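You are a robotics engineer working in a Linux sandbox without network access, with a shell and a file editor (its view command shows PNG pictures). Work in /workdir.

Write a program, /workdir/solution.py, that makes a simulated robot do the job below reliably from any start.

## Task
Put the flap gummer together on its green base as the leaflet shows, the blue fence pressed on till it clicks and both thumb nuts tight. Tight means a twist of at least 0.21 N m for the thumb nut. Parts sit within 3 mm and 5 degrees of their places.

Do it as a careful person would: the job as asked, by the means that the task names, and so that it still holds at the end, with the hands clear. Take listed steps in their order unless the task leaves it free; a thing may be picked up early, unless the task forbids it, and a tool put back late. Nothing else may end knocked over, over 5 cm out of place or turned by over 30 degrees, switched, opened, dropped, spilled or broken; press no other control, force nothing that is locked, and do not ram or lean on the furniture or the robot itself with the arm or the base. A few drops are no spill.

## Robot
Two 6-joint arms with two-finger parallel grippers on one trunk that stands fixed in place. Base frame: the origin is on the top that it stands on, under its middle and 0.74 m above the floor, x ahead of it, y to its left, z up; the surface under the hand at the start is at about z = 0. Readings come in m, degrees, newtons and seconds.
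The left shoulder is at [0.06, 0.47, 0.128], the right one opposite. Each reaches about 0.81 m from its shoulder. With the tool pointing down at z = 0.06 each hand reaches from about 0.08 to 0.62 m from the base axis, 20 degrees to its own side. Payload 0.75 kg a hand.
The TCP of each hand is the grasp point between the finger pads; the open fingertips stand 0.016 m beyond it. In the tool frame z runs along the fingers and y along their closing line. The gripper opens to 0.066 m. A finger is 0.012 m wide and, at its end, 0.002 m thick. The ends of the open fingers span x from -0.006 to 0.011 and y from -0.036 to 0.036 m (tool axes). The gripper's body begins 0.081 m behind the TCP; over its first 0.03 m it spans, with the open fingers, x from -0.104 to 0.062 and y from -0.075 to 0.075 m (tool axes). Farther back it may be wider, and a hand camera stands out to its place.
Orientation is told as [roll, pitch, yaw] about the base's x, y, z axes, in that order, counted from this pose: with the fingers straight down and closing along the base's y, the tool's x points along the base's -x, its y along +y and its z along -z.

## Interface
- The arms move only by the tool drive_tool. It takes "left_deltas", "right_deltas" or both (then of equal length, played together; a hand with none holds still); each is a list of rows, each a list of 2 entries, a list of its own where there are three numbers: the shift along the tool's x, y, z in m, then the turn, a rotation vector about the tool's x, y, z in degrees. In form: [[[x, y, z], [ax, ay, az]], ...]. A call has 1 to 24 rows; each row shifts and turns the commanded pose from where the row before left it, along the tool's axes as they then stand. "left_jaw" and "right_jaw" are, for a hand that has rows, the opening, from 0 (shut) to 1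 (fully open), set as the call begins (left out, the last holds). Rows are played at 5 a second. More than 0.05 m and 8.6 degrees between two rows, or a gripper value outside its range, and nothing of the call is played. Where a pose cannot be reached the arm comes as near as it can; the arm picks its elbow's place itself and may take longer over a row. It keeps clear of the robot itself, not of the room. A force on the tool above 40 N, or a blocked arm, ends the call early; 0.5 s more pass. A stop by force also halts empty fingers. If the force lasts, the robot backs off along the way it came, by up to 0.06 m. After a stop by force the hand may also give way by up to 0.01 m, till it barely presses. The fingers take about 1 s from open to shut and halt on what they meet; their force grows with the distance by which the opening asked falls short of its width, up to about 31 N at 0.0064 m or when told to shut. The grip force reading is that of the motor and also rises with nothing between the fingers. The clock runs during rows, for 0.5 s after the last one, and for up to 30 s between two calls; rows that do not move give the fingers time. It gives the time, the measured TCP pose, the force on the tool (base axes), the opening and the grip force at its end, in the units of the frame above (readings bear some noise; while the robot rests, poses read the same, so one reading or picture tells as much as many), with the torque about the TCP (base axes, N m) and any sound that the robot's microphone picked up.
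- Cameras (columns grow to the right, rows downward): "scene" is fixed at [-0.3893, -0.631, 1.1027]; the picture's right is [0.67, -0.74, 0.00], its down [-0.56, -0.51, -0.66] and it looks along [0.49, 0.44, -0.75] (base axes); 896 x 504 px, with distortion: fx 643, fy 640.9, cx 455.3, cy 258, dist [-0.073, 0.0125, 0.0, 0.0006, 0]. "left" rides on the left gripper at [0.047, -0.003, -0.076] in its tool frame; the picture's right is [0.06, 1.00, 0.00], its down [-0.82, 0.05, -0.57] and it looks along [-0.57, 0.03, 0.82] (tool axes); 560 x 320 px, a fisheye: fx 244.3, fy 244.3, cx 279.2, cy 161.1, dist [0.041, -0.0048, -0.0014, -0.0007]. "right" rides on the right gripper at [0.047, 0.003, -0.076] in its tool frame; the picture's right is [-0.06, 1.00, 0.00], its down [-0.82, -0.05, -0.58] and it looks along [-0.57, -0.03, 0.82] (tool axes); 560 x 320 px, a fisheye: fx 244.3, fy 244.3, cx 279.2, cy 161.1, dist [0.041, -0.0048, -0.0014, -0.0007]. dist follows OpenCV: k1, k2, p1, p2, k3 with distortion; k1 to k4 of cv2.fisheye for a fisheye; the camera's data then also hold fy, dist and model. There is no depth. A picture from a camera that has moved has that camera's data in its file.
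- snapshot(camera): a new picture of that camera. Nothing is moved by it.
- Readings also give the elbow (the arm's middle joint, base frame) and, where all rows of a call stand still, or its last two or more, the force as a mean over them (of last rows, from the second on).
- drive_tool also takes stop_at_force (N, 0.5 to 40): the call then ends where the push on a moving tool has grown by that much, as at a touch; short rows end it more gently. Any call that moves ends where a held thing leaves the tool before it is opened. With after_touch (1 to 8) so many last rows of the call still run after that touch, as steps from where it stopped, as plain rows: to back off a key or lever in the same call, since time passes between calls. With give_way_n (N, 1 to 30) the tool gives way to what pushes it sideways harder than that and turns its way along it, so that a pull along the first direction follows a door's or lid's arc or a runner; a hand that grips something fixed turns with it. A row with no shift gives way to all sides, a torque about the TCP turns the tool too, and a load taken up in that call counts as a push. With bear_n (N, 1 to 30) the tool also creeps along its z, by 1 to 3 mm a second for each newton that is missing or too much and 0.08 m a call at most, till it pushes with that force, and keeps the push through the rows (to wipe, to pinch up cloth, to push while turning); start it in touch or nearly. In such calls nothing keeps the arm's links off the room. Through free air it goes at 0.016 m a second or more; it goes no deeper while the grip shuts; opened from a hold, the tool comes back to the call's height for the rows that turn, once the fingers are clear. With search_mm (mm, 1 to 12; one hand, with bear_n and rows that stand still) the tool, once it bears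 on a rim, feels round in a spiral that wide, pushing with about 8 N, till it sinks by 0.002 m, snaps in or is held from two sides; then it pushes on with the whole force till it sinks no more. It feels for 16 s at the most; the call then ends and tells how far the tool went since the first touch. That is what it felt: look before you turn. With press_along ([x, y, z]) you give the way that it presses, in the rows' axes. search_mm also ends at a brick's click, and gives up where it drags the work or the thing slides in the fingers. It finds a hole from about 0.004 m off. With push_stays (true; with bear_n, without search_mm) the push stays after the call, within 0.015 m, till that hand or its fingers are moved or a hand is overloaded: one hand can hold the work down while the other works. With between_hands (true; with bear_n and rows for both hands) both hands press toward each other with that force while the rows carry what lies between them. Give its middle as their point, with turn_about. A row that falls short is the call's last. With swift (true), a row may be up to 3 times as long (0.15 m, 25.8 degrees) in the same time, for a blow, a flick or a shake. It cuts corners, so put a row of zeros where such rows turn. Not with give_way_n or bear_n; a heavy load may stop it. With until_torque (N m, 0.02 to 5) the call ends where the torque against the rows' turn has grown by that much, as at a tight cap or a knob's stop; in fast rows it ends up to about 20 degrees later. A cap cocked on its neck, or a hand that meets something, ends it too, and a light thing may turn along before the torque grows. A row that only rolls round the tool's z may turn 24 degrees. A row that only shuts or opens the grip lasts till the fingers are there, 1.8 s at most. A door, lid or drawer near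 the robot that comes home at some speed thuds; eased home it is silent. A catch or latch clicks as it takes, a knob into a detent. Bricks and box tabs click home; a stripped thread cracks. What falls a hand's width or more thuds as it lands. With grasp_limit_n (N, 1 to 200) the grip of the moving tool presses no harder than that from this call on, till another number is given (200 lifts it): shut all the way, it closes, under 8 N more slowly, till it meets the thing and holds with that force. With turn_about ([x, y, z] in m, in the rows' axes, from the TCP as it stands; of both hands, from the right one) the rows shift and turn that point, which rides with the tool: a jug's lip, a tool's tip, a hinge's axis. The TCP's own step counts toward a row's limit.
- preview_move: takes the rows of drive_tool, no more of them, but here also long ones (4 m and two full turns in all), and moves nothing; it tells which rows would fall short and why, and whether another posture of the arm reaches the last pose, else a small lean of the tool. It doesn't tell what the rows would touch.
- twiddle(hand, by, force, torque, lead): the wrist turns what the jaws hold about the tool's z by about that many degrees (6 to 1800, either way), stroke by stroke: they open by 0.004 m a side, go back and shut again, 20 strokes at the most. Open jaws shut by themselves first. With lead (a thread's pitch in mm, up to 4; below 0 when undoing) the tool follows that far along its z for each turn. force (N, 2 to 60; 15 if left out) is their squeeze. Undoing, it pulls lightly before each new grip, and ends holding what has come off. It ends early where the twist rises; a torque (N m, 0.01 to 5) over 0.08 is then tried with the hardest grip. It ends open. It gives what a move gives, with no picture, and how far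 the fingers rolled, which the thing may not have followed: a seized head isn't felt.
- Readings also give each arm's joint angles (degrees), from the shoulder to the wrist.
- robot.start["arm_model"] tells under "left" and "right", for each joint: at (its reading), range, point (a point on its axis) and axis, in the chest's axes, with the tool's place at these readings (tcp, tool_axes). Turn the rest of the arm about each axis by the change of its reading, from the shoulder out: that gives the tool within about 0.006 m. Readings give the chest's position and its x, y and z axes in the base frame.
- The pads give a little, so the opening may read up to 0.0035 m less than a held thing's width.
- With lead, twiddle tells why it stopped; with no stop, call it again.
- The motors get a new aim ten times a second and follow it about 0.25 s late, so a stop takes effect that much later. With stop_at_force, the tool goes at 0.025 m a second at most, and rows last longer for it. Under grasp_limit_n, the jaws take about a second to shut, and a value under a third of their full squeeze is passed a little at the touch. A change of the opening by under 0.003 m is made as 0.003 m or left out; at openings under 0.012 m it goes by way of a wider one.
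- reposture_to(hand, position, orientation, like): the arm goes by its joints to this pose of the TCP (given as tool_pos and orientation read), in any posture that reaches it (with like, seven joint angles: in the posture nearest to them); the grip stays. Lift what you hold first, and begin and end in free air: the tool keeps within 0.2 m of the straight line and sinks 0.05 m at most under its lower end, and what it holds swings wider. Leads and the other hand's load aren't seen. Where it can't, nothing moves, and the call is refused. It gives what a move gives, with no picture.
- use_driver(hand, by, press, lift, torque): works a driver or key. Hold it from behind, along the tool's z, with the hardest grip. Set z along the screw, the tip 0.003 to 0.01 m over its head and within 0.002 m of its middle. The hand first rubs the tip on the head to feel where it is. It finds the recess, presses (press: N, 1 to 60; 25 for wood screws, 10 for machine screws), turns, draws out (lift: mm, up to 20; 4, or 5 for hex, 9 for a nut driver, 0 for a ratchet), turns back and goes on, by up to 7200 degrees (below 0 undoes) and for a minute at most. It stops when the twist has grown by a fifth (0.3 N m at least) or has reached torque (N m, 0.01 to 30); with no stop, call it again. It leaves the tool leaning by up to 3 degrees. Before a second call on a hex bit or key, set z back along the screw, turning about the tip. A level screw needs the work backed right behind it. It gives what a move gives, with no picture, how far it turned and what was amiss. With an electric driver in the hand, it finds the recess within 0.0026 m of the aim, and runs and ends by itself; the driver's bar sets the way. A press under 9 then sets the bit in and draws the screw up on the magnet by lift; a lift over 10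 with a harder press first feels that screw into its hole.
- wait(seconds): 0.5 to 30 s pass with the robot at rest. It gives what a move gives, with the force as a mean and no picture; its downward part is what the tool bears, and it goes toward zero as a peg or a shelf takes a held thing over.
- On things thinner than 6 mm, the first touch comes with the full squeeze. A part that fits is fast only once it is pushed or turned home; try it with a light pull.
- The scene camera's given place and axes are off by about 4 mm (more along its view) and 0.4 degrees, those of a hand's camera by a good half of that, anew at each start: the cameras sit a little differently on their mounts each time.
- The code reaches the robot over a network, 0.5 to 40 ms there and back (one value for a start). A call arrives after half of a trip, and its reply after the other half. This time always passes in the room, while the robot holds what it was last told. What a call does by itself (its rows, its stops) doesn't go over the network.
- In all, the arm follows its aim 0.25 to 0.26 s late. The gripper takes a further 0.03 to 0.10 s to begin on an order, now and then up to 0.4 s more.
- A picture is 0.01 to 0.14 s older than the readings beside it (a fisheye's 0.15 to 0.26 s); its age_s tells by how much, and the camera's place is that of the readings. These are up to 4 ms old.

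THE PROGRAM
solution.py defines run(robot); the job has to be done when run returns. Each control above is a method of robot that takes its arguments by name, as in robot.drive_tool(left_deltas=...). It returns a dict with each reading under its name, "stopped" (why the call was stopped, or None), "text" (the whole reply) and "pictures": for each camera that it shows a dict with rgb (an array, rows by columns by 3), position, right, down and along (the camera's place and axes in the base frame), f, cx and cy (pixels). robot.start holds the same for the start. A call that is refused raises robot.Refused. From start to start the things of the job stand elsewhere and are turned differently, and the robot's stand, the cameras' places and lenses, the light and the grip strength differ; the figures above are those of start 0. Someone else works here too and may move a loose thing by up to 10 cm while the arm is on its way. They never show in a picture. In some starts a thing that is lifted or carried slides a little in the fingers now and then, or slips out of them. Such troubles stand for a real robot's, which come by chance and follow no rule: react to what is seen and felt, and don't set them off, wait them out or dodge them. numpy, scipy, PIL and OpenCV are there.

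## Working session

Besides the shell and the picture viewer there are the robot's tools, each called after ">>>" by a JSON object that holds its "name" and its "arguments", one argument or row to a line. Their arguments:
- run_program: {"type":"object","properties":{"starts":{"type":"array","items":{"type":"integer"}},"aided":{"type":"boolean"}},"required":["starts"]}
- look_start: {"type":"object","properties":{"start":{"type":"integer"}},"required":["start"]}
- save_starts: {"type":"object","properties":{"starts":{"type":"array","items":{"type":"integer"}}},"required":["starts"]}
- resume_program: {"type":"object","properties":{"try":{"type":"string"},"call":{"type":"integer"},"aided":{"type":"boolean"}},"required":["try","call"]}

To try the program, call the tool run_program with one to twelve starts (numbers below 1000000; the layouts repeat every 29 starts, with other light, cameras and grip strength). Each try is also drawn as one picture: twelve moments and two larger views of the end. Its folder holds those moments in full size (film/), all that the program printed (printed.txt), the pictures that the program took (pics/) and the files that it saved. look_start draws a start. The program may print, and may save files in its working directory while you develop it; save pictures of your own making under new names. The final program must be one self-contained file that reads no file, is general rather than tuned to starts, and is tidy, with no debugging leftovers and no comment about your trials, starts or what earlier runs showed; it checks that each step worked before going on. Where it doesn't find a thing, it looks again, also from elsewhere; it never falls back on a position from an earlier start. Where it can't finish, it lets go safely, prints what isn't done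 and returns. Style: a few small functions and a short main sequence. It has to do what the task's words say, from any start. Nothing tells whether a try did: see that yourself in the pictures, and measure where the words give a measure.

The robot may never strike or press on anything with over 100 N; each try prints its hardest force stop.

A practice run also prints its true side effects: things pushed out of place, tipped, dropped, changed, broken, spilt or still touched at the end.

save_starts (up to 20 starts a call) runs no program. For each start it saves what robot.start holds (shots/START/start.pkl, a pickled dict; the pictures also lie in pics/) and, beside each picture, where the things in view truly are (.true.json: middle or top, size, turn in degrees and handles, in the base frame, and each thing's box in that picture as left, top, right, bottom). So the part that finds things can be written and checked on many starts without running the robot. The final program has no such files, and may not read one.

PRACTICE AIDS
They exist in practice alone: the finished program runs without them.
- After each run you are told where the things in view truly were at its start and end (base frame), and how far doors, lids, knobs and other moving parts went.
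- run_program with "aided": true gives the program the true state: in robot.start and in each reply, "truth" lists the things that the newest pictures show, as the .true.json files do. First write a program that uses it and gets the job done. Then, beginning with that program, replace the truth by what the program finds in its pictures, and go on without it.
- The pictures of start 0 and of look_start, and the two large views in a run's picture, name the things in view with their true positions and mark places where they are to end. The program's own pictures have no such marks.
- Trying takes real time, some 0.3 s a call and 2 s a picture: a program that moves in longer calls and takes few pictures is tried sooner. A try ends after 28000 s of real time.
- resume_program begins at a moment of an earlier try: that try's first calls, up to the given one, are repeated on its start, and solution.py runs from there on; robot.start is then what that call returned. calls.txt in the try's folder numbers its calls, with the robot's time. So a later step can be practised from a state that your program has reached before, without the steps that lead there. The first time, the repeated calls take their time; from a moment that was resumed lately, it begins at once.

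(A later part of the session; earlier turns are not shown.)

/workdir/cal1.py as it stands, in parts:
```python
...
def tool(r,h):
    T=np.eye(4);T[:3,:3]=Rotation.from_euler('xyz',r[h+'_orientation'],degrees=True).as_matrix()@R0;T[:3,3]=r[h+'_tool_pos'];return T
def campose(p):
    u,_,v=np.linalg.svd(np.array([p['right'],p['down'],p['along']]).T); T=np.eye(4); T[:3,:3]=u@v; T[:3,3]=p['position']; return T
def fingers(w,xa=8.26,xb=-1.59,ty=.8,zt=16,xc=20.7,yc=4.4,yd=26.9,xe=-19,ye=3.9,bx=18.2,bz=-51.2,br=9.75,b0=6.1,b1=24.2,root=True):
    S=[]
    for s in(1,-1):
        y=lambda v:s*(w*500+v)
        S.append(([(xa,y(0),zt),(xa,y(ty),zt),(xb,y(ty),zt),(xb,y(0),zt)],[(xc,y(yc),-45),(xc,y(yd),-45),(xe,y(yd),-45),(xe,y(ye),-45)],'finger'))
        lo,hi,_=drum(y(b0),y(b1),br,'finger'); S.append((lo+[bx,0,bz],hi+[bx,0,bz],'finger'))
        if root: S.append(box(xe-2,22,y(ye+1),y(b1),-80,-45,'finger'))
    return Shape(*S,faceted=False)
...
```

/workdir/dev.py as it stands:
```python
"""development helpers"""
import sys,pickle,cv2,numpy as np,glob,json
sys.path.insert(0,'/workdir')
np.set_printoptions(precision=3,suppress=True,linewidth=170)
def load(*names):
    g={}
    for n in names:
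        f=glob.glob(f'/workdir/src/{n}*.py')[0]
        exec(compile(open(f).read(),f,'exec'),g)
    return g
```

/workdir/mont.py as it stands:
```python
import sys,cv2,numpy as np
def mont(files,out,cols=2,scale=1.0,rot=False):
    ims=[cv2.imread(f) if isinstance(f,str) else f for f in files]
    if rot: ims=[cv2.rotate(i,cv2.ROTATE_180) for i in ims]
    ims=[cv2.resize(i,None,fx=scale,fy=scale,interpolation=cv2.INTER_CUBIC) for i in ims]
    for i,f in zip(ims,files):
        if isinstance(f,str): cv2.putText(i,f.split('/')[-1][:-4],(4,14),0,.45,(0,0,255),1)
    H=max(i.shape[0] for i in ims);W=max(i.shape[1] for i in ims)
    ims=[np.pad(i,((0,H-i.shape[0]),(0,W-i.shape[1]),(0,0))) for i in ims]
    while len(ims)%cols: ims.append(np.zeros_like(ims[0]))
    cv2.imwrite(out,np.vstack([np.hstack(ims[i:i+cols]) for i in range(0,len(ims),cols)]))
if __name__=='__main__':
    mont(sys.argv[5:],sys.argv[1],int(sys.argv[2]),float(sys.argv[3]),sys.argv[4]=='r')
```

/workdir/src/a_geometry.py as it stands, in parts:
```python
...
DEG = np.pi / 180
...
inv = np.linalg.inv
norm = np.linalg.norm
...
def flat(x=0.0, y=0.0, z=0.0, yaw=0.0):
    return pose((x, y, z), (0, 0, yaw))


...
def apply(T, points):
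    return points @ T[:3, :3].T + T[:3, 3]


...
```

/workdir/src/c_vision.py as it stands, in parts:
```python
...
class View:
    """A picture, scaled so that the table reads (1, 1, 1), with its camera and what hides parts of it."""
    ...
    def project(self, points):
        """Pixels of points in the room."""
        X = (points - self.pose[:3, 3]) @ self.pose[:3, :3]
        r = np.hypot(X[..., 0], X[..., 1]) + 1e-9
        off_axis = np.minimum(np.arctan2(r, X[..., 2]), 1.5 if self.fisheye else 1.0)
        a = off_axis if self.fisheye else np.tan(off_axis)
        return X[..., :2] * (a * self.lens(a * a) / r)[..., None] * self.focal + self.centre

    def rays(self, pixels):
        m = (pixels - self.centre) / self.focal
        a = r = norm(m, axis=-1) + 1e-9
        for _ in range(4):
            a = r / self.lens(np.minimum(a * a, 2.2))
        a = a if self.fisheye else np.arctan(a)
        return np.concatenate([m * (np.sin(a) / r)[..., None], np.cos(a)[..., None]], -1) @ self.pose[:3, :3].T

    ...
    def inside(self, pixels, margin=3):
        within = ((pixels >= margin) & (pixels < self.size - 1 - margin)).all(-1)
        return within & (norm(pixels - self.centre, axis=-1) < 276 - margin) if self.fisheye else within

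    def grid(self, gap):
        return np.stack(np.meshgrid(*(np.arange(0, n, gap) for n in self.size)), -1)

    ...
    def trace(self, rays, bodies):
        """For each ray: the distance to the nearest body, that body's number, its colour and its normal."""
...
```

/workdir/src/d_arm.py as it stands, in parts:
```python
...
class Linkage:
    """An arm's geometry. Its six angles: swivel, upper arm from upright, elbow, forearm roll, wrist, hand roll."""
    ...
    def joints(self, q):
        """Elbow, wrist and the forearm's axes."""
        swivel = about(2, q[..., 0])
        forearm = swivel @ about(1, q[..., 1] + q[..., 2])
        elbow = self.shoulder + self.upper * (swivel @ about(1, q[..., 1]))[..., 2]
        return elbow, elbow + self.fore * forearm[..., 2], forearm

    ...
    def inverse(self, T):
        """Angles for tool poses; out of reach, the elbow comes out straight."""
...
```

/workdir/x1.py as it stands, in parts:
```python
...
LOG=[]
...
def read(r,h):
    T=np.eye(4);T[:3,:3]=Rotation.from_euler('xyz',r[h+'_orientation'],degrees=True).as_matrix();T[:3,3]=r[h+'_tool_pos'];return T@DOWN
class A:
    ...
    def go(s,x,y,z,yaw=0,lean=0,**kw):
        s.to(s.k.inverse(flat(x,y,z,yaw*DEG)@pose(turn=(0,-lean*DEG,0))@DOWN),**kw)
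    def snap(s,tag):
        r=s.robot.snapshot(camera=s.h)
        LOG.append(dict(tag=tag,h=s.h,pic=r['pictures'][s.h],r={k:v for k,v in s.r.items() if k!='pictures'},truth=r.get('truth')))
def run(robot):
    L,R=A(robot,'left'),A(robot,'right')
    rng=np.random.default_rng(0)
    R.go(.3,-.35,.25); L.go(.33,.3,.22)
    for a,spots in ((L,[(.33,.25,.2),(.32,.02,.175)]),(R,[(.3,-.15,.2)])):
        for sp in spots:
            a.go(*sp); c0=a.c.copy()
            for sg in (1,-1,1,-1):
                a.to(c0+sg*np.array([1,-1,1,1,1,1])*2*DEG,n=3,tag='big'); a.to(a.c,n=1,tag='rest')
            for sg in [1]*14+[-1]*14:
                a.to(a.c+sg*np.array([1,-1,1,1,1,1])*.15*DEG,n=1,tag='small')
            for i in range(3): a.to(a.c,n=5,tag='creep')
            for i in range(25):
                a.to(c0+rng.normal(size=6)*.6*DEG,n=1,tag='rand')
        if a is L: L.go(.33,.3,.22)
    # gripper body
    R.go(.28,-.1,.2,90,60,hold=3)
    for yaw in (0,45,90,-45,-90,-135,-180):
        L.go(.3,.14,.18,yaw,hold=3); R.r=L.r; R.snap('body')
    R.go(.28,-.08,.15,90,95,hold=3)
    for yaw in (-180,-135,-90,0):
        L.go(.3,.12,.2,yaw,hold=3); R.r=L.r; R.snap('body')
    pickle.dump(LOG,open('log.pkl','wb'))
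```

View /workdir/v/a.png

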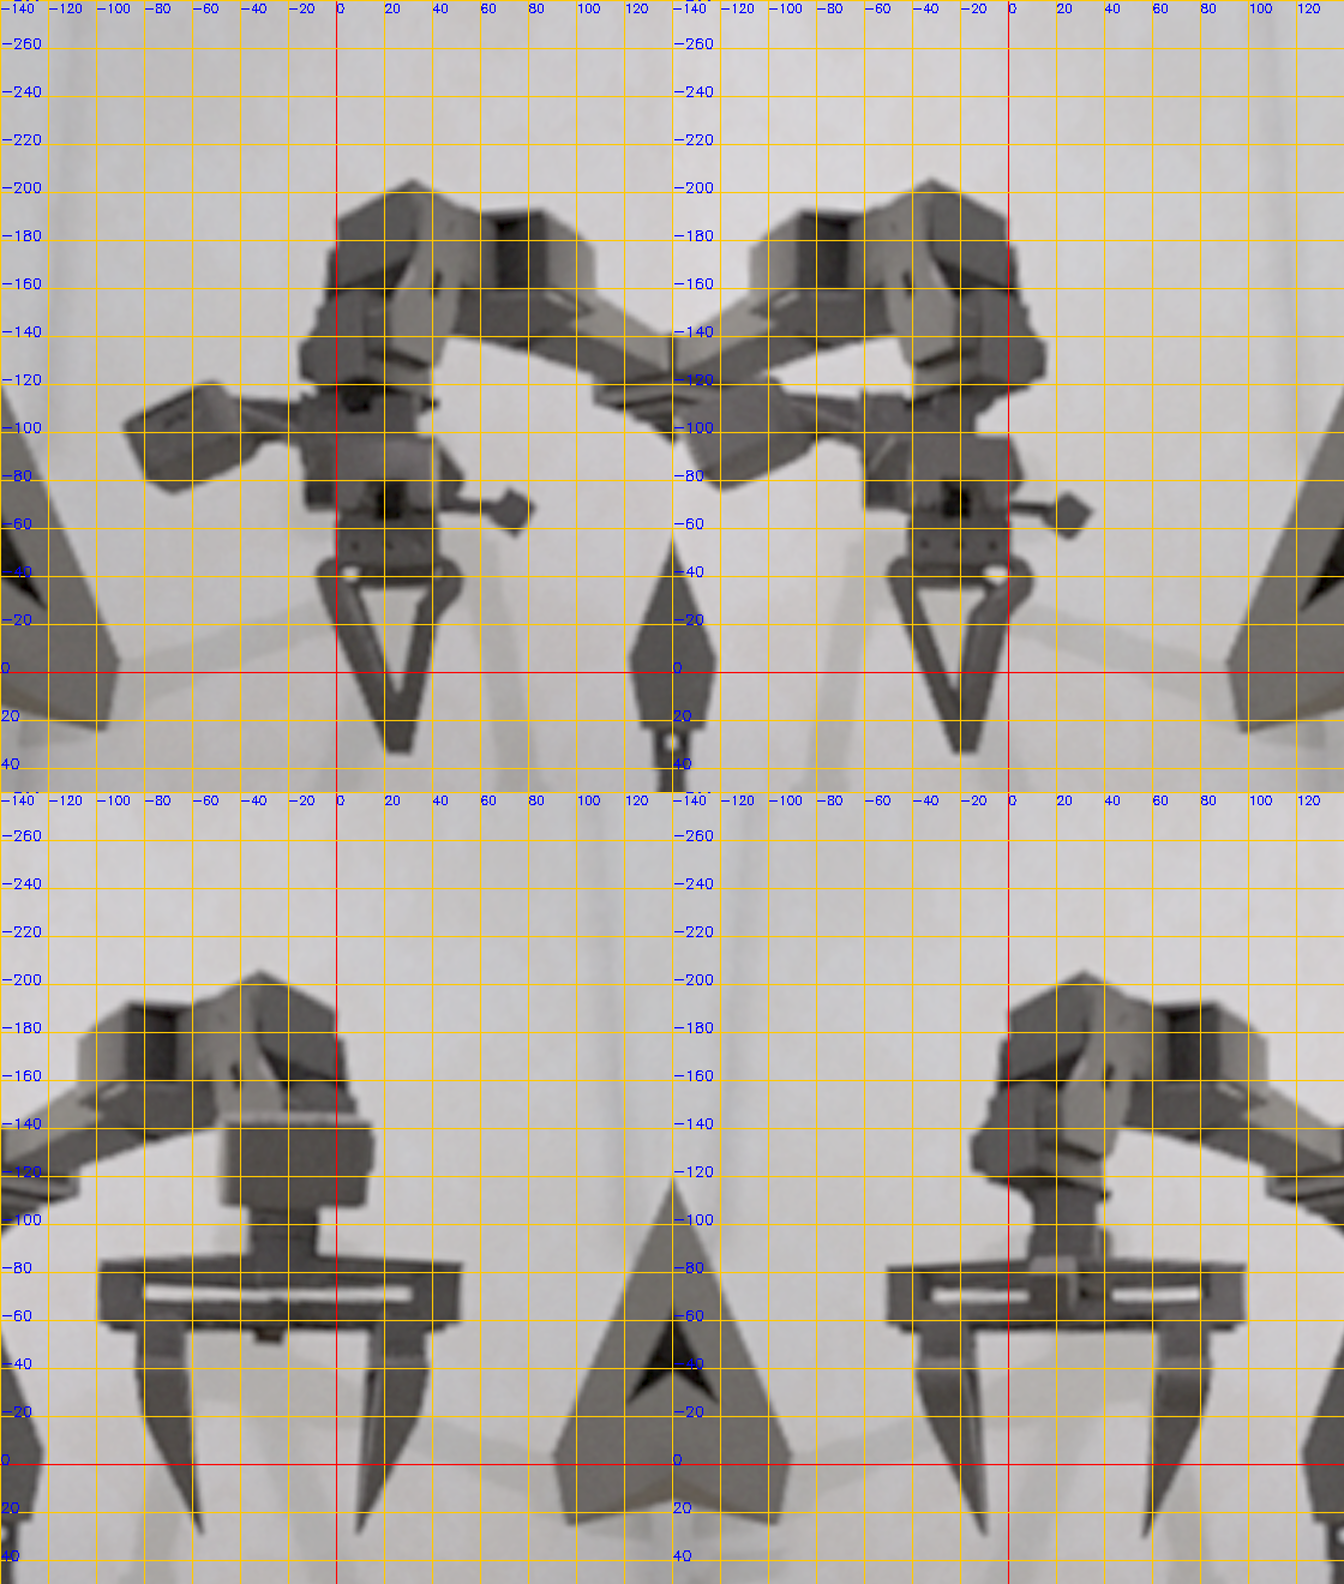

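```bash
cd /workdir && cat > t.py <<'E'
from cal1 import *
globals().update(load('a_','b_','c_','d_'))
S=pickle.load(open('shots/0/start.pkl','rb'))
DOWN=np.diag([-1.,1,-1,1])
cells=np.stack(np.meshgrid(np.arange(0.02,.68,.03),np.arange(-.5,.7,.03),[.01]),-1).reshape(-1,3)
res={}
for h,sg in(('left',1),('right',-1)):
    k=Linkage(S,h); pic=S['pictures'][h]; M=inv(tool(S,h))@campose(pic)
    v=View(pic,np.eye(4),[(fingers(.066),inv(M))]); g=v.grid(2).reshape(-1,2).astype(float)
    free=((v.trace(v.rays(g),v.hiding)[1]<0)&v.inside(g)).reshape(160,280).astype(np.uint8); free=cv2.erode(free,np.ones((11,11)),borderValue=0)
    r=norm(cells[:,:2]-k.shoulder[:2],axis=1); want=(r>.14)&(r<.68)&(cells[:,1]*sg>-.02)&(norm(cells[:,:2],axis=1)>.07)
    C=[]
    for rad in(.3,.36,.42):
      for ph in range(-75,10,15):
        for d in (0,45,-45,90,-90,135,-135,170,-170):
            p=k.shoulder[:2]+rad*np.array([np.cos(sg*ph*DEG),np.sin(sg*ph*DEG)])
            if p[0]>.45 or p[1]*sg>.45 or(p[0]<.2 and abs(p[1])<.2):continue
            T=flat(*p,.23,(sg*ph-d)*DEG)@DOWN; q=k.inverse(T); el=k.joints(q)[0]
            if el[1]>.5: continue
            X=apply(inv(T@M),cells); px=v.project(X); ok=v.inside(px); ij=np.where(ok[:,None],px/2,0).astype(int)
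            C.append(((rad,ph,d),ok*free[ij[:,1],ij[:,0]]*np.clip((.58-norm(X,axis=1))/.2,0,1)*.8))
    w=want*1.;out=[]
    for i in range(11):
        b=max(C,key=lambda c:c[1]@w); w=w*(1-b[1]); out.append(b[0]); print(h,b[0],round(w.sum()/want.sum(),3),round((w>.5).sum()/want.sum(),3))
    res[h]=sorted(out,key=lambda c:(-c[1],c[2]))
print(res)
E
python3 t.py
```

```text
left (0.3, -15, 45) 0.701 0.658
left (0.3, -45, -45) 0.508 0.454
left (0.3, -45, 0) 0.385 0.308
left (0.36, -15, -90) 0.283 0.188
left (0.3, -15, -135) 0.21 0.12
left (0.36, -60, 45) 0.157 0.084
left (0.36, -15, -45) 0.122 0.057
left (0.36, -15, 0) 0.096 0.046
left (0.3, -15, 135) 0.078 0.025
left (0.36, -45, 90) 0.064 0.021
left (0.3, -15, -135) 0.052 0.013
right (0.3, -30, -45) 0.628 0.548
right (0.42, -45, 135) 0.405 0.326
right (0.42, -45, 170) 0.263 0.166
right (0.3, -45, 0) 0.179 0.079
right (0.42, -30, 45) 0.121 0.045
right (0.3, -45, -135) 0.083 0.025
right (0.42, -30, 0) 0.053 0.0
right (0.36, -45, -90) 0.037 0.0
right (0.36, -15, 45) 0.026 0.0
right (0.3, -60, -135) 0.019 0.0
right (0.42, -30, -45) 0.012 0.0
{'left': [(0.3, -15, -135), (0.3, -15, -135), (0.36, -15, -90), (0.36, -15, -45), (0.36, -15, 0), (0.3, -15, 45), (0.3, -15, 135), (0.3, -45, -45), (0.3, -45, 0), (0.36, -45, 90), (0.36, -60, 45)], 'right': [(0.36, -15, 45), (0.3, -30, -45), (0.42, -30, -45), (0.42, -30, 0), (0.42, -30, 45), (0.3, -45, -135), (0.36, -45, -90), (0.3, -45, 0), (0.42, -45, 135), (0.42, -45, 170), (0.3, -60, -135)]}
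```

```bash
cd /workdir && python3 - <<'E'
s=open('x1.py').read()
s=s[:s.index('def run(robot)')]
open('x0.py','w').write(s)
open('x1.py','w').write('''
VIEWS={'left': [(0.3, -15, -135), (0.36, -15, -90), (0.36, -15, -45), (0.36, -15, 0), (0.3, -15, 45), (0.3, -15, 135), (0.36, -45, 90), (0.36, -60, 45), (0.3, -45, 0),(0.3, -45, -45),(.42,-60,0)],
 'right': [(0.42, -30, 45),(0.42, -30, 0),(0.3, -30, -45), (0.3, -45, -135), (0.36, -45, -90), (0.3, -45, 0), (0.42, -45, 135), (0.42, -45, 170), (.42,-60,0)]}
def run(robot):
    L,R=A(robot,'left'),A(robot,'right')
    R.go(.34,-.45,.26,0); L.go(.34,.4,.26,-15)
    for a,sg in((L,1),(R,-1)):
        for rad,ph,d in VIEWS[a.h]:
            p=a.k.shoulder[:2]+rad*np.array([np.cos(sg*ph*DEG),np.sin(sg*ph*DEG)])
            a.go(*p,.23,sg*ph-d,hold=1); a.snap('survey')
        if a is L: L.go(.34,.4,.26,-15)
    pickle.dump(LOG,open('log.pkl','wb'))
''')
E
cat src/a_geometry.py src/d_arm.py x0.py x1.py > solution.py
```

```text
(no output)
```

>>> {"name": "run_program", "arguments": {
  "starts": [0,1,6,12,18,19,20,24,25,13,15,22],
  "aided": true
}}

```text
start 0: the program ran to its end; ended at 59 s after 44 calls; force stops 0; side effects: none; picture: runs/008_start0/film.png
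truly, at the start (base frame, m): paste pan middle [0.393, 0.221, 0.011], turned -101.0 degrees; bearing block middle [0.193, -0.211, 0.018], turned -76.0 degrees; bearing block middle [0.434, -0.018, 0.018], turned -172.0 degrees; bearing block middle [0.116, -0.027, 0.018], turned -172.0 degrees; bearing block middle [0.33, -0.198, 0.018], turned 66.0 degrees; gumming roller middle [0.589, 0.28, 0.028], turned -42.0 degrees; rubber roller middle [0.22, 0.276, 0.03], turned -100.0 degrees; feed board middle [0.31, 0.463, 0.01], turned -124.0 degrees; delivery board middle [0.579, 0.281, 0.005], turned -50.0 degrees; bearing cap middle [0.427, -0.218, 0.008], turned 86.0 degrees; bearing cap middle [0.037, -0.179, 0.008], turned -64.0 degrees; tie bar middle [0.498, 0.1, 0.005], turned -96.0 degrees; paper fence middle [0.375, -0.379, 0.008], turned -90.0 degrees; thumb nut middle [0.113, -0.206, 0.008], turned 162.0 degrees; thumb nut middle [0.294, -0.335, 0.008], turned -180.0 degrees; roller rest middle [0.184, 0.282, 0.018], turned -100.0 degrees
truly, at the end (base frame, m): paste pan middle [0.393, 0.221, 0.011], turned -101.0 degrees; bearing block middle [0.193, -0.211, 0.018], turned -76.0 degrees; bearing block middle [0.434, -0.018, 0.018], turned -172.0 degrees; bearing block middle [0.116, -0.027, 0.018], turned -172.0 degrees; bearing block middle [0.33, -0.198, 0.018], turned 66.0 degrees; gumming roller middle [0.589, 0.28, 0.028], turned -42.0 degrees; rubber roller middle [0.22, 0.276, 0.03], turned -100.0 degrees; feed board middle [0.31, 0.463, 0.01], turned -124.0 degrees; delivery board middle [0.579, 0.281, 0.005], turned -50.0 degrees; bearing cap middle [0.427, -0.218, 0.008], turned 86.0 degrees; bearing cap middle [0.037, -0.179, 0.008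], turned -64.0 degrees; tie bar middle [0.498, 0.1, 0.005], turned -96.0 degrees; paper fence middle [0.375, -0.379, 0.008], turned -90.0 degrees; thumb nut middle [0.113, -0.206, 0.008], turned 162.0 degrees; thumb nut middle [0.294, -0.335, 0.008], turned -180.0 degrees; roller rest middle [0.184, 0.282, 0.018], turned -100.0 degrees

start 1: the program ran to its end; ended at 56 s after 44 calls; force stops 0; side effects: none; picture: runs/008_start1/film.png
truly, at the start (base frame, m): paste pan middle [0.343, 0.293, 0.011], turned -88.0 degrees; bearing block middle [0.255, -0.076, 0.018], turned -93.0 degrees; bearing block middle [0.408, -0.268, 0.018], turned -42.0 degrees; bearing block middle [0.072, -0.25, 0.018], turned 103.0 degrees; bearing block middle [0.417, 0.179, 0.018], turned 149.0 degrees; gumming roller middle [0.198, 0.361, 0.03], turned -86.0 degrees; rubber roller middle [0.1, 0.219, 0.018], turned 114.0 degrees; feed board middle [0.394, 0.505, 0.01], turned 66.0 degrees; delivery board middle [0.56, 0.491, 0.005], turned -129.0 degrees; bearing cap middle [0.446, 0.055, 0.008], turned 105.0 degrees; bearing cap middle [0.361, -0.107, 0.008], turned 25.0 degrees; tie bar middle [0.466, 0.318, 0.005], turned -121.0 degrees; paper fence middle [0.269, -0.172, 0.008], turned 136.0 degrees; thumb nut middle [0.399, -0.178, 0.008], turned -9.0 degrees; thumb nut middle [0.112, -0.1, 0.008], turned 113.0 degrees; leaflet middle [0.516, -0.52, 0.133], turned -90.0 degrees
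truly, at the end (base frame, m): paste pan middle [0.343, 0.293, 0.011], turned -88.0 degrees; bearing block middle [0.255, -0.076, 0.018], turned -93.0 degrees; bearing block middle [0.408, -0.268, 0.018], turned -42.0 degrees; bearing block middle [0.072, -0.25, 0.018], turned 103.0 degrees; bearing block middle [0.417, 0.179, 0.018], turned 149.0 degrees; gumming roller middle [0.198, 0.361, 0.03], turned -86.0 degrees; rubber roller middle [0.1, 0.219, 0.018], turned 114.0 degrees; feed board middle [0.394, 0.505, 0.01], turned 66.0 degrees; delivery board middle [0.56, 0.491, 0.005], turned -129.0 degrees; bearing cap middle [0.446, 0.055, 0.008], turned 105.0 degrees; bearing cap middle [0.361, -0.107, 0.008], turned 25.0 degrees; tie bar middle [0.466, 0.318, 0.005], turned -121.0 degrees; paper fence middle [0.269, -0.172, 0.008], turned 136.0 degrees; thumb nut middle [0.399, -0.178, 0.008], turned -9.0 degrees; thumb nut middle [0.112, -0.1, 0.008], turned 113.0 degrees; roller rest middle [0.233, 0.372, 0.018], turned -86.0 degrees

start 6: the program ran to its end; ended at 58 s after 44 calls; force stops 0; side effects: none; picture: runs/008_start6/film.png
truly, at the start (base frame, m): paste pan middle [0.466, 0.201, 0.011], turned 39.0 degrees; bearing block middle [0.244, 0.216, 0.018], turned -85.0 degrees; bearing block middle [0.136, -0.049, 0.018], turned 79.0 degrees; bearing block middle [0.099, 0.026, 0.018], turned 13.0 degrees; bearing block middle [0.409, -0.224, 0.018], turned -174.0 degrees; gumming roller middle [0.077, 0.237, 0.019], turned -57.0 degrees; rubber roller middle [0.483, 0.45, 0.028], turned -103.0 degrees; feed board middle [0.359, 0.525, 0.01], turned -37.0 degrees; delivery board middle [0.494, 0.408, 0.005],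 turned -92.0 degrees; bearing cap middle [0.477, -0.095, 0.008], turned 124.0 degrees; bearing cap middle [0.354, -0.272, 0.008], turned -147.0 degrees; tie bar middle [0.593, 0.396, 0.005], turned 74.0 degrees; paper fence middle [0.339, -0.172, 0.008], turned 29.0 degrees; thumb nut middle [0.068, -0.186, 0.008], turned 93.0 degrees; thumb nut middle [0.468, 0.026, 0.008], turned -73.0 degrees; roller rest middle [0.282, 0.335, 0.018], turned -90.0 degrees
truly, at the end (base frame, m): paste pan middle [0.466, 0.201, 0.011], turned 39.0 degrees; bearing block middle [0.244, 0.216, 0.018], turned -85.0 degrees; bearing block middle [0.136, -0.049, 0.018], turned 79.0 degrees; bearing block middle [0.099, 0.026, 0.018], turned 13.0 degrees; bearing block middle [0.409, -0.224, 0.018], turned -174.0 degrees; gumming roller middle [0.077, 0.237, 0.019], turned -57.0 degrees; rubber roller middle [0.483, 0.45, 0.028], turned -103.0 degrees; feed board middle [0.359, 0.525, 0.01], turned -37.0 degrees; delivery board middle [0.494, 0.408, 0.005], turned -92.0 degrees; bearing cap middle [0.477, -0.095, 0.008], turned 124.0 degrees; bearing cap middle [0.354, -0.272, 0.008], turned -147.0 degrees; tie bar middle [0.593, 0.396, 0.005], turned 74.0 degrees; paper fence middle [0.339, -0.172, 0.008], turned 29.0 degrees; thumb nut middle [0.068, -0.186, 0.008], turned 93.0 degrees; thumb nut middle [0.468, 0.026, 0.008], turned -73.0 degrees; roller rest middle [0.282, 0.335, 0.018], turned -90.0 degrees

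start 12: the program ran to its end; ended at 59 s after 44 calls; force stops 0; side effects: none; picture: runs/008_start12/film.png
truly, at the start (base frame, m): paste pan middle [0.343, 0.196, 0.011], turned -174.0 degrees; bearing block middle [0.292, -0.341, 0.018], turned -19.0 degrees; bearing block middle [0.426, -0.082, 0.018], turned 137.0 degrees; bearing block middle [0.226, -0.174, 0.018], turned 151.0 degrees; bearing block middle [0.176, -0.324, 0.018], turned -6.0 degrees; gumming roller middle [0.213, 0.296, 0.022], turned 8.0 degrees; rubber roller middle [0.54, 0.35, 0.018], turned -106.0 degrees; feed board middle [0.375, 0.441, 0.01], turned -107.0 degrees; delivery board middle [0.478, 0.404, 0.005], turned -86.0 degrees; bearing cap middle [0.401, 0.056, 0.008], turned -149.0 degrees; bearing cap middle [0.354, -0.352, 0.008], turned 149.0 degrees; tie bar middle [0.428, 0.189, 0.005], turned -89.0 degrees; paper fence middle [0.318, -0.184, 0.008], turned -97.0 degrees; thumb nut middle [0.473, -0.372, 0.008], turned -5.0 degrees; thumb nut middle [0.373, -0.236, 0.008], turned -89.0 degrees; roller rest middle [0.123, 0.272, 0.018], turned -77.0 degrees
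truly, at the end (base frame, m): paste pan middle [0.343, 0.196, 0.011], turned -174.0 degrees; bearing block middle [0.292, -0.341, 0.018], turned -19.0 degrees; bearing block middle [0.426, -0.082, 0.018], turned 137.0 degrees; bearing block middle [0.226, -0.174, 0.018], turned 151.0 degrees; bearing block middle [0.176, -0.324, 0.018], turned -6.0 degrees; gumming roller middle [0.213, 0.296, 0.022], turned 8.0 degrees; rubber roller middle [0.54, 0.35, 0.018], turned -106.0 degrees; feed board middle [0.375, 0.441, 0.01], turned -107.0 degrees; delivery board middle [0.478, 0.404, 0.005], turned -86.0 degrees; bearing cap middle [0.401, 0.056, 0.008], turned -149.0 degrees; bearing cap middle [0.354, -0.352, 0.008], turned 149.0 degrees; tie bar middle [0.428, 0.189, 0.005], turned -89.0 degrees; paper fence middle [0.318, -0.184, 0.008], turned -97.0 degrees; thumb nut middle [0.473, -0.372, 0.008], turned -5.0 degrees; thumb nut middle [0.373, -0.236, 0.008], turned -89.0 degrees; leaflet middle [0.582, -0.029, 0.133], turned -93.0 degrees

start 18: the program ran to its end; ended at 58 s after 44 calls; force stops 0; side effects: none; picture: runs/008_start18/film.png
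truly, at the start (base frame, m): paste pan middle [0.356, 0.271, 0.011], turned -79.0 degrees; bearing block middle [0.214, -0.301, 0.018], turned 114.0 degrees; bearing block middle [0.099, -0.165, 0.018], turned -150.0 degrees; bearing block middle [0.384, 0.001, 0.018], turned -136.0 degrees; bearing block middle [0.414, -0.143, 0.018], turned 0.0 degrees; gumming roller middle [0.307, 0.435, 0.019], turned -159.0 degrees; rubber roller middle [0.129, 0.098, 0.018], turned -21.0 degrees; feed board middle [0.556, 0.343, 0.01], turned -97.0 degrees; delivery board middle [0.447, 0.375, 0.005], turned -88.0 degrees; bearing cap middle [0.343, -0.174, 0.008], turned -143.0 degrees; bearing cap middle [0.337, -0.295, 0.008], turned -131.0 degrees; tie bar middle [0.446, 0.179, 0.005], turned -94.0 degrees; paper fence middle [0.17, -0.148, 0.008], turned 46.0 degrees; thumb nut middle [0.121, -0.005, 0.008], turned 122.0 degrees; thumb nut middle [-0.019, -0.187, 0.008], turned 138.0 degrees; roller rest middle [0.232, 0.285, 0.018], turned -90.0 degrees
truly, at the end (base frame, m): paste pan middle [0.356, 0.271, 0.011], turned -79.0 degrees; bearing block middle [0.214, -0.301, 0.018], turned 114.0 degrees; bearing block middle [0.099, -0.165, 0.018], turned -150.0 degrees; bearing block middle [0.384, 0.001, 0.018], turned -136.0 degrees; bearing block middle [0.414, -0.143, 0.018], turned 0.0 degrees; gumming roller middle [0.307, 0.435, 0.019], turned -159.0 degrees; rubber roller middle [0.129, 0.098, 0.018], turned -21.0 degrees; feed board middle [0.556, 0.343, 0.01], turned -97.0 degrees; delivery board middle [0.447, 0.375, 0.005], turned -88.0 degrees; bearing cap middle [0.343, -0.174, 0.008], turned -143.0 degrees; bearing cap middle [0.337, -0.295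, 0.008], turned -131.0 degrees; tie bar middle [0.446, 0.179, 0.005], turned -94.0 degrees; paper fence middle [0.17, -0.148, 0.008], turned 46.0 degrees; thumb nut middle [0.121, -0.005, 0.008], turned 122.0 degrees; thumb nut middle [-0.019, -0.187, 0.008], turned 138.0 degrees; roller rest middle [0.232, 0.285, 0.018], turned -90.0 degrees

start 19: the program ran to its end; ended at 58 s after 44 calls; force stops 0; side effects: none; picture: runs/008_start19/film.png
truly, at the start (base frame, m): paste pan middle [0.407, 0.288, 0.011], turned -79.0 degrees; bearing block middle [0.142, 0.049, 0.018], turned 74.0 degrees; bearing block middle [0.148, -0.316, 0.018], turned -52.0 degrees; bearing block middle [0.368, -0.111, 0.018], turned -121.0 degrees; bearing block middle [0.569, -0.223, 0.018], turned -61.0 degrees; gumming roller middle [0.179, 0.269, 0.023], turned 179.0 degrees; rubber roller middle [0.352, 0.051, 0.03], turned -173.0 degrees; feed board middle [0.399, 0.522, 0.01], turned -1.0 degrees; delivery board middle [0.651, 0.409, 0.005], turned -40.0 degrees; bearing cap middle [0.262, -0.247, 0.008], turned -120.0 degrees; bearing cap middle [0.226, -0.116, 0.008], turned 127.0 degrees; tie bar middle [0.478, 0.232, 0.005], turned -91.0 degrees; paper fence middle [0.39, -0.282, 0.008], turned 132.0 degrees; thumb nut middle [0.444, -0.064, 0.008], turned -140.0 degrees; thumb nut middle [0.291, -0.137, 0.008], turned -17.0 degrees; blue spacer middle [0.277, -0.365, 0.01], turned -89.0 degrees
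truly, at the end (base frame, m): paste pan middle [0.407, 0.288, 0.011], turned -79.0 degrees; bearing block middle [0.142, 0.049, 0.018], turned 74.0 degrees; bearing block middle [0.148, -0.316, 0.018], turned -52.0 degrees; bearing block middle [0.368, -0.111, 0.018], turned -121.0 degrees; bearing block middle [0.569, -0.223, 0.018], turned -61.0 degrees; gumming roller middle [0.179, 0.269, 0.023], turned 179.0 degrees; rubber roller middle [0.352, 0.051, 0.03], turned -173.0 degrees; feed board middle [0.399, 0.522, 0.01], turned -1.0 degrees; delivery board middle [0.651, 0.409, 0.005], turned -40.0 degrees; bearing cap middle [0.262, -0.247, 0.008], turned -120.0 degrees; bearing cap middle [0.226, -0.116, 0.008], turned 127.0 degrees; tie bar middle [0.478, 0.232, 0.005], turned -91.0 degrees; paper fence middle [0.39, -0.282, 0.008], turned 132.0 degrees; thumb nut middle [0.444, -0.064, 0.008], turned -140.0 degrees; thumb nut middle [0.291, -0.137, 0.008], turned -17.0 degrees; roller rest middle [0.253, 0.285, 0.018], turned -87.0 degrees

start 20: the program ran to its end; ended at 58 s after 44 calls; force stops 0; side effects: none; picture: runs/008_start20/film.png
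truly, at the start (base frame, m): paste pan middle [0.42, 0.26, 0.011], turned 161.0 degrees; bearing block middle [0.423, 0.089, 0.018], turned -166.0 degrees; bearing block middle [0.19, -0.213, 0.018], turned -175.0 degrees; bearing block middle [0.42, -0.059, 0.018], turned -124.0 degrees; bearing block middle [0.009, -0.193, 0.018], turned -73.0 degrees; gumming roller middle [0.046, 0.252, 0.019], turned 90.0 degrees; rubber roller middle [0.179, 0.003, 0.03], turned -159.0 degrees; feed board middle [0.388, 0.398, 0.01], turned -80.0 degrees; delivery board middle [0.468, 0.407, 0.005], turned -91.0 degrees; bearing cap middle [0.465, -0.316, 0.008], turned 52.0 degrees; bearing cap middle [0.369, -0.272, 0.008], turned 167.0 degrees; tie bar middle [0.529, 0.349, 0.005], turned -92.0 degrees; paper fence middle [0.408, -0.195, 0.008], turned 56.0 degrees; thumb nut middle [0.282, -0.186, 0.008], turned -173.0 degrees; thumb nut middle [0.14, -0.146, 0.008], turned -43.0 degrees; blue spacer middle [0.227, -0.415, 0.01], turned -89.0 degrees
truly, at the end (base frame, m): paste pan middle [0.42, 0.26, 0.011], turned 161.0 degrees; bearing block middle [0.423, 0.089, 0.018], turned -166.0 degrees; bearing block middle [0.19, -0.213, 0.018], turned -175.0 degrees; bearing block middle [0.42, -0.059, 0.018], turned -124.0 degrees; bearing block middle [0.009, -0.193, 0.018], turned -73.0 degrees; gumming roller middle [0.046, 0.252, 0.019], turned 90.0 degrees; rubber roller middle [0.179, 0.003, 0.03], turned -159.0 degrees; feed board middle [0.388, 0.398, 0.01], turned -80.0 degrees; delivery board middle [0.468, 0.407, 0.005], turned -91.0 degrees; bearing cap middle [0.465, -0.316, 0.008], turned 52.0 degrees; bearing cap middle [0.369, -0.272, 0.008], turned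 167.0 degrees; tie bar middle [0.529, 0.349, 0.005], turned -92.0 degrees; paper fence middle [0.408, -0.195, 0.008], turned 56.0 degrees; thumb nut middle [0.282, -0.186, 0.008], turned -173.0 degrees; thumb nut middle [0.14, -0.146, 0.008], turned -43.0 degrees; roller rest middle [0.232, 0.285, 0.018], turned -90.0 degrees

start 24: the program ran to its end; ended at 59 s after 44 calls; force stops 0; side effects: none; picture: runs/008_start24/film.png
truly, at the start (base frame, m): paste pan middle [0.396, 0.239, 0.011], turned -102.0 degrees; bearing block middle [0.386, -0.316, 0.018], turned 159.0 degrees; bearing block middle [0.359, -0.102, 0.018], turned -20.0 degrees; bearing block middle [0.168, 0.029, 0.018], turned -15.0 degrees; bearing block middle [0.48, -0.182, 0.018], turned -173.0 degrees; gumming roller middle [0.539, 0.393, 0.019], turned 62.0 degrees; rubber roller middle [0.387, 0.033, 0.03], turned -27.0 degrees; feed board middle [0.289, 0.501, 0.01], turned 164.0 degrees; delivery board middle [0.479, 0.401, 0.005], turned -105.0 degrees; bearing cap middle [0.38, -0.188, 0.008], turned -44.0 degrees; bearing cap middle [0.209, -0.107, 0.008], turned -33.0 degrees; tie bar middle [0.492, 0.206, 0.005], turned -84.0 degrees; paper fence middle [0.174, -0.265, 0.008], turned -160.0 degrees; thumb nut middle [0.592, -0.248, 0.008], turned -106.0 degrees; thumb nut middle [0.22, -0.195, 0.008], turned 128.0 degrees; blue spacer middle [0.277, -0.365, 0.01], turned -89.0 degrees
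truly, at the end (base frame, m): paste pan middle [0.396, 0.239, 0.011], turned -102.0 degrees; bearing block middle [0.386, -0.316, 0.018], turned 159.0 degrees; bearing block middle [0.359, -0.102, 0.018], turned -20.0 degrees; bearing block middle [0.168, 0.029, 0.018], turned -15.0 degrees; bearing block middle [0.48, -0.182, 0.018], turned -173.0 degrees; gumming roller middle [0.539, 0.393, 0.019], turned 62.0 degrees; rubber roller middle [0.387, 0.033, 0.03], turned -27.0 degrees; feed board middle [0.289, 0.501, 0.01], turned 164.0 degrees; delivery board middle [0.479, 0.401, 0.005], turned -105.0 degrees; bearing cap middle [0.38, -0.188, 0.008], turned -44.0 degrees; bearing cap middle [0.209, -0.107, 0.008], turned -33.0 degrees; tie bar middle [0.492, 0.206, 0.005], turned -84.0 degrees; paper fence middle [0.174, -0.265, 0.008], turned -160.0 degrees; thumb nut middle [0.592, -0.248, 0.008], turned -106.0 degrees; thumb nut middle [0.22, -0.195, 0.008], turned 128.0 degrees; roller rest middle [0.282, 0.335, 0.018], turned -90.0 degrees

start 25: the program ran to its end; ended at 59 s after 44 calls; force stops 0; side effects: none; picture: runs/008_start25/film.png
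truly, at the start (base frame, m): paste pan middle [0.436, 0.225, 0.011], turned 97.0 degrees; bearing block middle [0.11, 0.042, 0.018], turned -3.0 degrees; bearing block middle [0.456, 0.036, 0.018], turned -64.0 degrees; bearing block middle [0.401, -0.286, 0.018], turned 62.0 degrees; bearing block middle [0.456, 0.101, 0.018], turned -98.0 degrees; gumming roller middle [0.104, 0.181, 0.019], turned -65.0 degrees; rubber roller middle [0.645, 0.323, 0.018], turned -57.0 degrees; feed board middle [0.307, 0.528, 0.01], turned -149.0 degrees; delivery board middle [0.522, 0.455, 0.005], turned -76.0 degrees; bearing cap middle [0.399, -0.082, 0.008], turned -68.0 degrees; bearing cap middle [0.111, -0.077, 0.008], turned 83.0 degrees; tie bar middle [0.498, 0.244, 0.005], turned -89.0 degrees; paper fence middle [0.214, -0.293, 0.008], turned -157.0 degrees; thumb nut middle [0.268, -0.195, 0.008], turned -67.0 degrees; thumb nut middle [0.164, 0.049, 0.008], turned -159.0 degrees; roller rest middle [0.282, 0.335, 0.018], turned -90.0 degrees
truly, at the end (base frame, m): paste pan middle [0.436, 0.225, 0.011], turned 97.0 degrees; bearing block middle [0.11, 0.042, 0.018], turned -3.0 degrees; bearing block middle [0.456, 0.036, 0.018], turned -64.0 degrees; bearing block middle [0.401, -0.286, 0.018], turned 62.0 degrees; bearing block middle [0.456, 0.101, 0.018], turned -98.0 degrees; gumming roller middle [0.104, 0.181, 0.019], turned -65.0 degrees; rubber roller middle [0.645, 0.323, 0.018], turned -57.0 degrees; feed board middle [0.307, 0.528, 0.01], turned -149.0 degrees; delivery board middle [0.522, 0.455, 0.005], turned -76.0 degrees; bearing cap middle [0.399, -0.082, 0.008], turned -68.0 degrees; bearing cap middle [0.111, -0.077, 0.008], turned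 83.0 degrees; tie bar middle [0.498, 0.244, 0.005], turned -89.0 degrees; paper fence middle [0.214, -0.293, 0.008], turned -157.0 degrees; thumb nut middle [0.268, -0.195, 0.008], turned -67.0 degrees; thumb nut middle [0.164, 0.049, 0.008], turned -159.0 degrees; roller rest middle [0.282, 0.335, 0.018], turned -90.0 degrees

start 13: the program ran to its end; ended at 59 s after 44 calls; force stops 0; side effects: none; picture: runs/008_start13/film.png
truly, at the start (base frame, m): paste pan middle [0.289, 0.502, 0.011], turned 97.0 degrees; bearing block middle [0.109, -0.112, 0.018], turned -64.0 degrees; bearing block middle [0.116, 0.075, 0.018], turned 73.0 degrees; bearing block middle [0.498, 0.061, 0.018], turned -50.0 degrees; bearing block middle [0.345, -0.126, 0.018], turned 118.0 degrees; gumming roller middle [0.105, 0.207, 0.019], turned 117.0 degrees; rubber roller middle [0.412, 0.183, 0.018], turned -77.0 degrees; feed board middle [0.446, 0.406, 0.01], turned -58.0 degrees; delivery board middle [0.598, 0.436, 0.005], turned 64.0 degrees; bearing cap middle [0.472, -0.195, 0.008], turned 81.0 degrees; bearing cap middle [0.487, -0.292, 0.008], turned -98.0 degrees; tie bar middle [0.452, 0.191, 0.005], turned -62.0 degrees; paper fence middle [0.217, -0.252, 0.008], turned 41.0 degrees; thumb nut middle [0.464, -0.021, 0.008], turned 119.0 degrees; thumb nut middle [0.406, -0.321, 0.008], turned -57.0 degrees; roller rest middle [0.282, 0.335, 0.018], turned -90.0 degrees
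truly, at the end (base frame, m): paste pan middle [0.289, 0.502, 0.011], turned 97.0 degrees; bearing block middle [0.109, -0.112, 0.018], turned -64.0 degrees; bearing block middle [0.116, 0.075, 0.018], turned 73.0 degrees; bearing block middle [0.498, 0.061, 0.018], turned -50.0 degrees; bearing block middle [0.345, -0.126, 0.018], turned 118.0 degrees; gumming roller middle [0.105, 0.207, 0.019], turned 117.0 degrees; rubber roller middle [0.412, 0.183, 0.018], turned -77.0 degrees; feed board middle [0.446, 0.406, 0.01], turned -58.0 degrees; delivery board middle [0.598, 0.436, 0.005], turned 64.0 degrees; bearing cap middle [0.472, -0.195, 0.008], turned 81.0 degrees; bearing cap middle [0.487, -0.292, 0.008], turned -98.0 degrees; tie bar middle [0.452, 0.191, 0.005], turned -62.0 degrees; paper fence middle [0.217, -0.252, 0.008], turned 41.0 degrees; thumb nut middle [0.464, -0.021, 0.008], turned 119.0 degrees; thumb nut middle [0.406, -0.321, 0.008], turned -57.0 degrees; roller rest middle [0.282, 0.335, 0.018], turned -90.0 degrees

start 15: the program ran to its end; ended at 58 s after 44 calls; force stops 0; side effects: none; picture: runs/008_start15/film.png
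truly, at the start (base frame, m): paste pan middle [0.432, 0.346, 0.011], turned 6.0 degrees; bearing block middle [0.129, 0.091, 0.018], turned 14.0 degrees; bearing block middle [0.422, -0.149, 0.018], turned -54.0 degrees; bearing block middle [0.423, -0.025, 0.018], turned -58.0 degrees; bearing block middle [0.188, 0.128, 0.018], turned 177.0 degrees; gumming roller middle [0.588, 0.404, 0.019], turned -74.0 degrees; rubber roller middle [0.443, 0.193, 0.018], turned -150.0 degrees; feed board middle [0.466, 0.476, 0.01], turned -114.0 degrees; delivery board middle [0.45, 0.617, 0.005], turned 14.0 degrees; bearing cap middle [0.346, -0.092, 0.008], turned 117.0 degrees; bearing cap middle [0.108, -0.132, 0.008], turned -155.0 degrees; tie bar middle [0.467, 0.154, 0.005], turned 54.0 degrees; paper fence middle [0.494, -0.037, 0.008], turned 120.0 degrees; thumb nut middle [0.499, -0.136, 0.008], turned -118.0 degrees; thumb nut middle [0.369, -0.216, 0.008], turned 120.0 degrees; roller rest middle [0.282, 0.385, 0.018], turned -90.0 degrees
truly, at the end (base frame, m): paste pan middle [0.432, 0.346, 0.011], turned 6.0 degrees; bearing block middle [0.129, 0.091, 0.018], turned 14.0 degrees; bearing block middle [0.422, -0.149, 0.018], turned -54.0 degrees; bearing block middle [0.423, -0.025, 0.018], turned -58.0 degrees; bearing block middle [0.188, 0.128, 0.018], turned 177.0 degrees; gumming roller middle [0.588, 0.404, 0.019], turned -74.0 degrees; rubber roller middle [0.443, 0.193, 0.018], turned -150.0 degrees; feed board middle [0.466, 0.476, 0.01], turned -114.0 degrees; delivery board middle [0.45, 0.617, 0.005], turned 14.0 degrees; bearing cap middle [0.346, -0.092, 0.008], turned 117.0 degrees; bearing cap middle [0.108, -0.132, 0.008], turned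 -155.0 degrees; tie bar middle [0.467, 0.154, 0.005], turned 54.0 degrees; paper fence middle [0.494, -0.037, 0.008], turned 120.0 degrees; thumb nut middle [0.499, -0.136, 0.008], turned -118.0 degrees; thumb nut middle [0.369, -0.216, 0.008], turned 120.0 degrees; roller rest middle [0.282, 0.385, 0.018], turned -90.0 degrees

start 22: the program ran to its end; ended at 57 s after 44 calls; force stops 0; side effects: none; picture: runs/008_start22/film.png
truly, at the start (base frame, m): paste pan middle [0.396, 0.34, 0.011], turned -88.0 degrees; bearing block middle [0.118, 0.214, 0.018], turned -48.0 degrees; bearing block middle [0.239, -0.045, 0.018], turned -51.0 degrees; bearing block middle [0.319, -0.114, 0.018], turned 19.0 degrees; bearing block middle [0.458, -0.096, 0.018], turned -168.0 degrees; gumming roller middle [0.147, 0.319, 0.019], turned -7.0 degrees; rubber roller middle [0.44, 0.37, 0.018], turned -88.0 degrees; feed board middle [0.401, 0.56, 0.01], turned -81.0 degrees; delivery board middle [0.591, 0.472, 0.005], turned -170.0 degrees; bearing cap middle [0.45, 0.123, 0.008], turned -122.0 degrees; bearing cap middle [0.443, -0.03, 0.008], turned 86.0 degrees; tie bar middle [0.492, 0.33, 0.005], turned -89.0 degrees; paper fence middle [0.447, -0.196, 0.008], turned 65.0 degrees; thumb nut middle [0.066, 0.078, 0.008], turned 138.0 degrees; thumb nut middle [0.378, -0.099, 0.008], turned 163.0 degrees; letter a block middle [0.383, -0.47, 0.012], turned -88.0 degrees
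truly, at the end (base frame, m): paste pan middle [0.396, 0.34, 0.011], turned -88.0 degrees; bearing block middle [0.118, 0.214, 0.018], turned -48.0 degrees; bearing block middle [0.239, -0.045, 0.018], turned -51.0 degrees; bearing block middle [0.319, -0.114, 0.018], turned 19.0 degrees; bearing block middle [0.458, -0.096, 0.018], turned -168.0 degrees; gumming roller middle [0.147, 0.319, 0.019], turned -7.0 degrees; rubber roller middle [0.44, 0.37, 0.018], turned -88.0 degrees; feed board middle [0.401, 0.56, 0.01], turned -81.0 degrees; delivery board middle [0.591, 0.472, 0.005], turned -170.0 degrees; bearing cap middle [0.45, 0.123, 0.008], turned -122.0 degrees; bearing cap middle [0.443, -0.03, 0.008], turned 86.0 degrees; tie bar middle [0.492, 0.33, 0.005], turned -89.0 degrees; paper fence middle [0.447, -0.196, 0.008], turned 65.0 degrees; thumb nut middle [0.066, 0.078, 0.008], turned 138.0 degrees; thumb nut middle [0.378, -0.099, 0.008], turned 163.0 degrees; roller rest middle [0.282, 0.435, 0.018], turned -90.0 degrees
```

```bash
cd /workdir && python3 - <<'E'
import pickle,cv2,numpy as np
from mont import mont
ims=[]
for s,idx in((19,(12,13,16)),(12,(3,7,13)),(18,(1,9,17)),(0,(2,3,9)),(1,(3,14,19))):
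    L=[l for l in pickle.load(open(f'runs/008_start{s}/log.pkl','rb')) if 'pic' in l]
    ims+=[L[i]['pic']['rgb'][...,::-1].copy() for i in idx]
mont(ims,'v/a.png',3,1.1,True)
E
```

```text
(no output)
```

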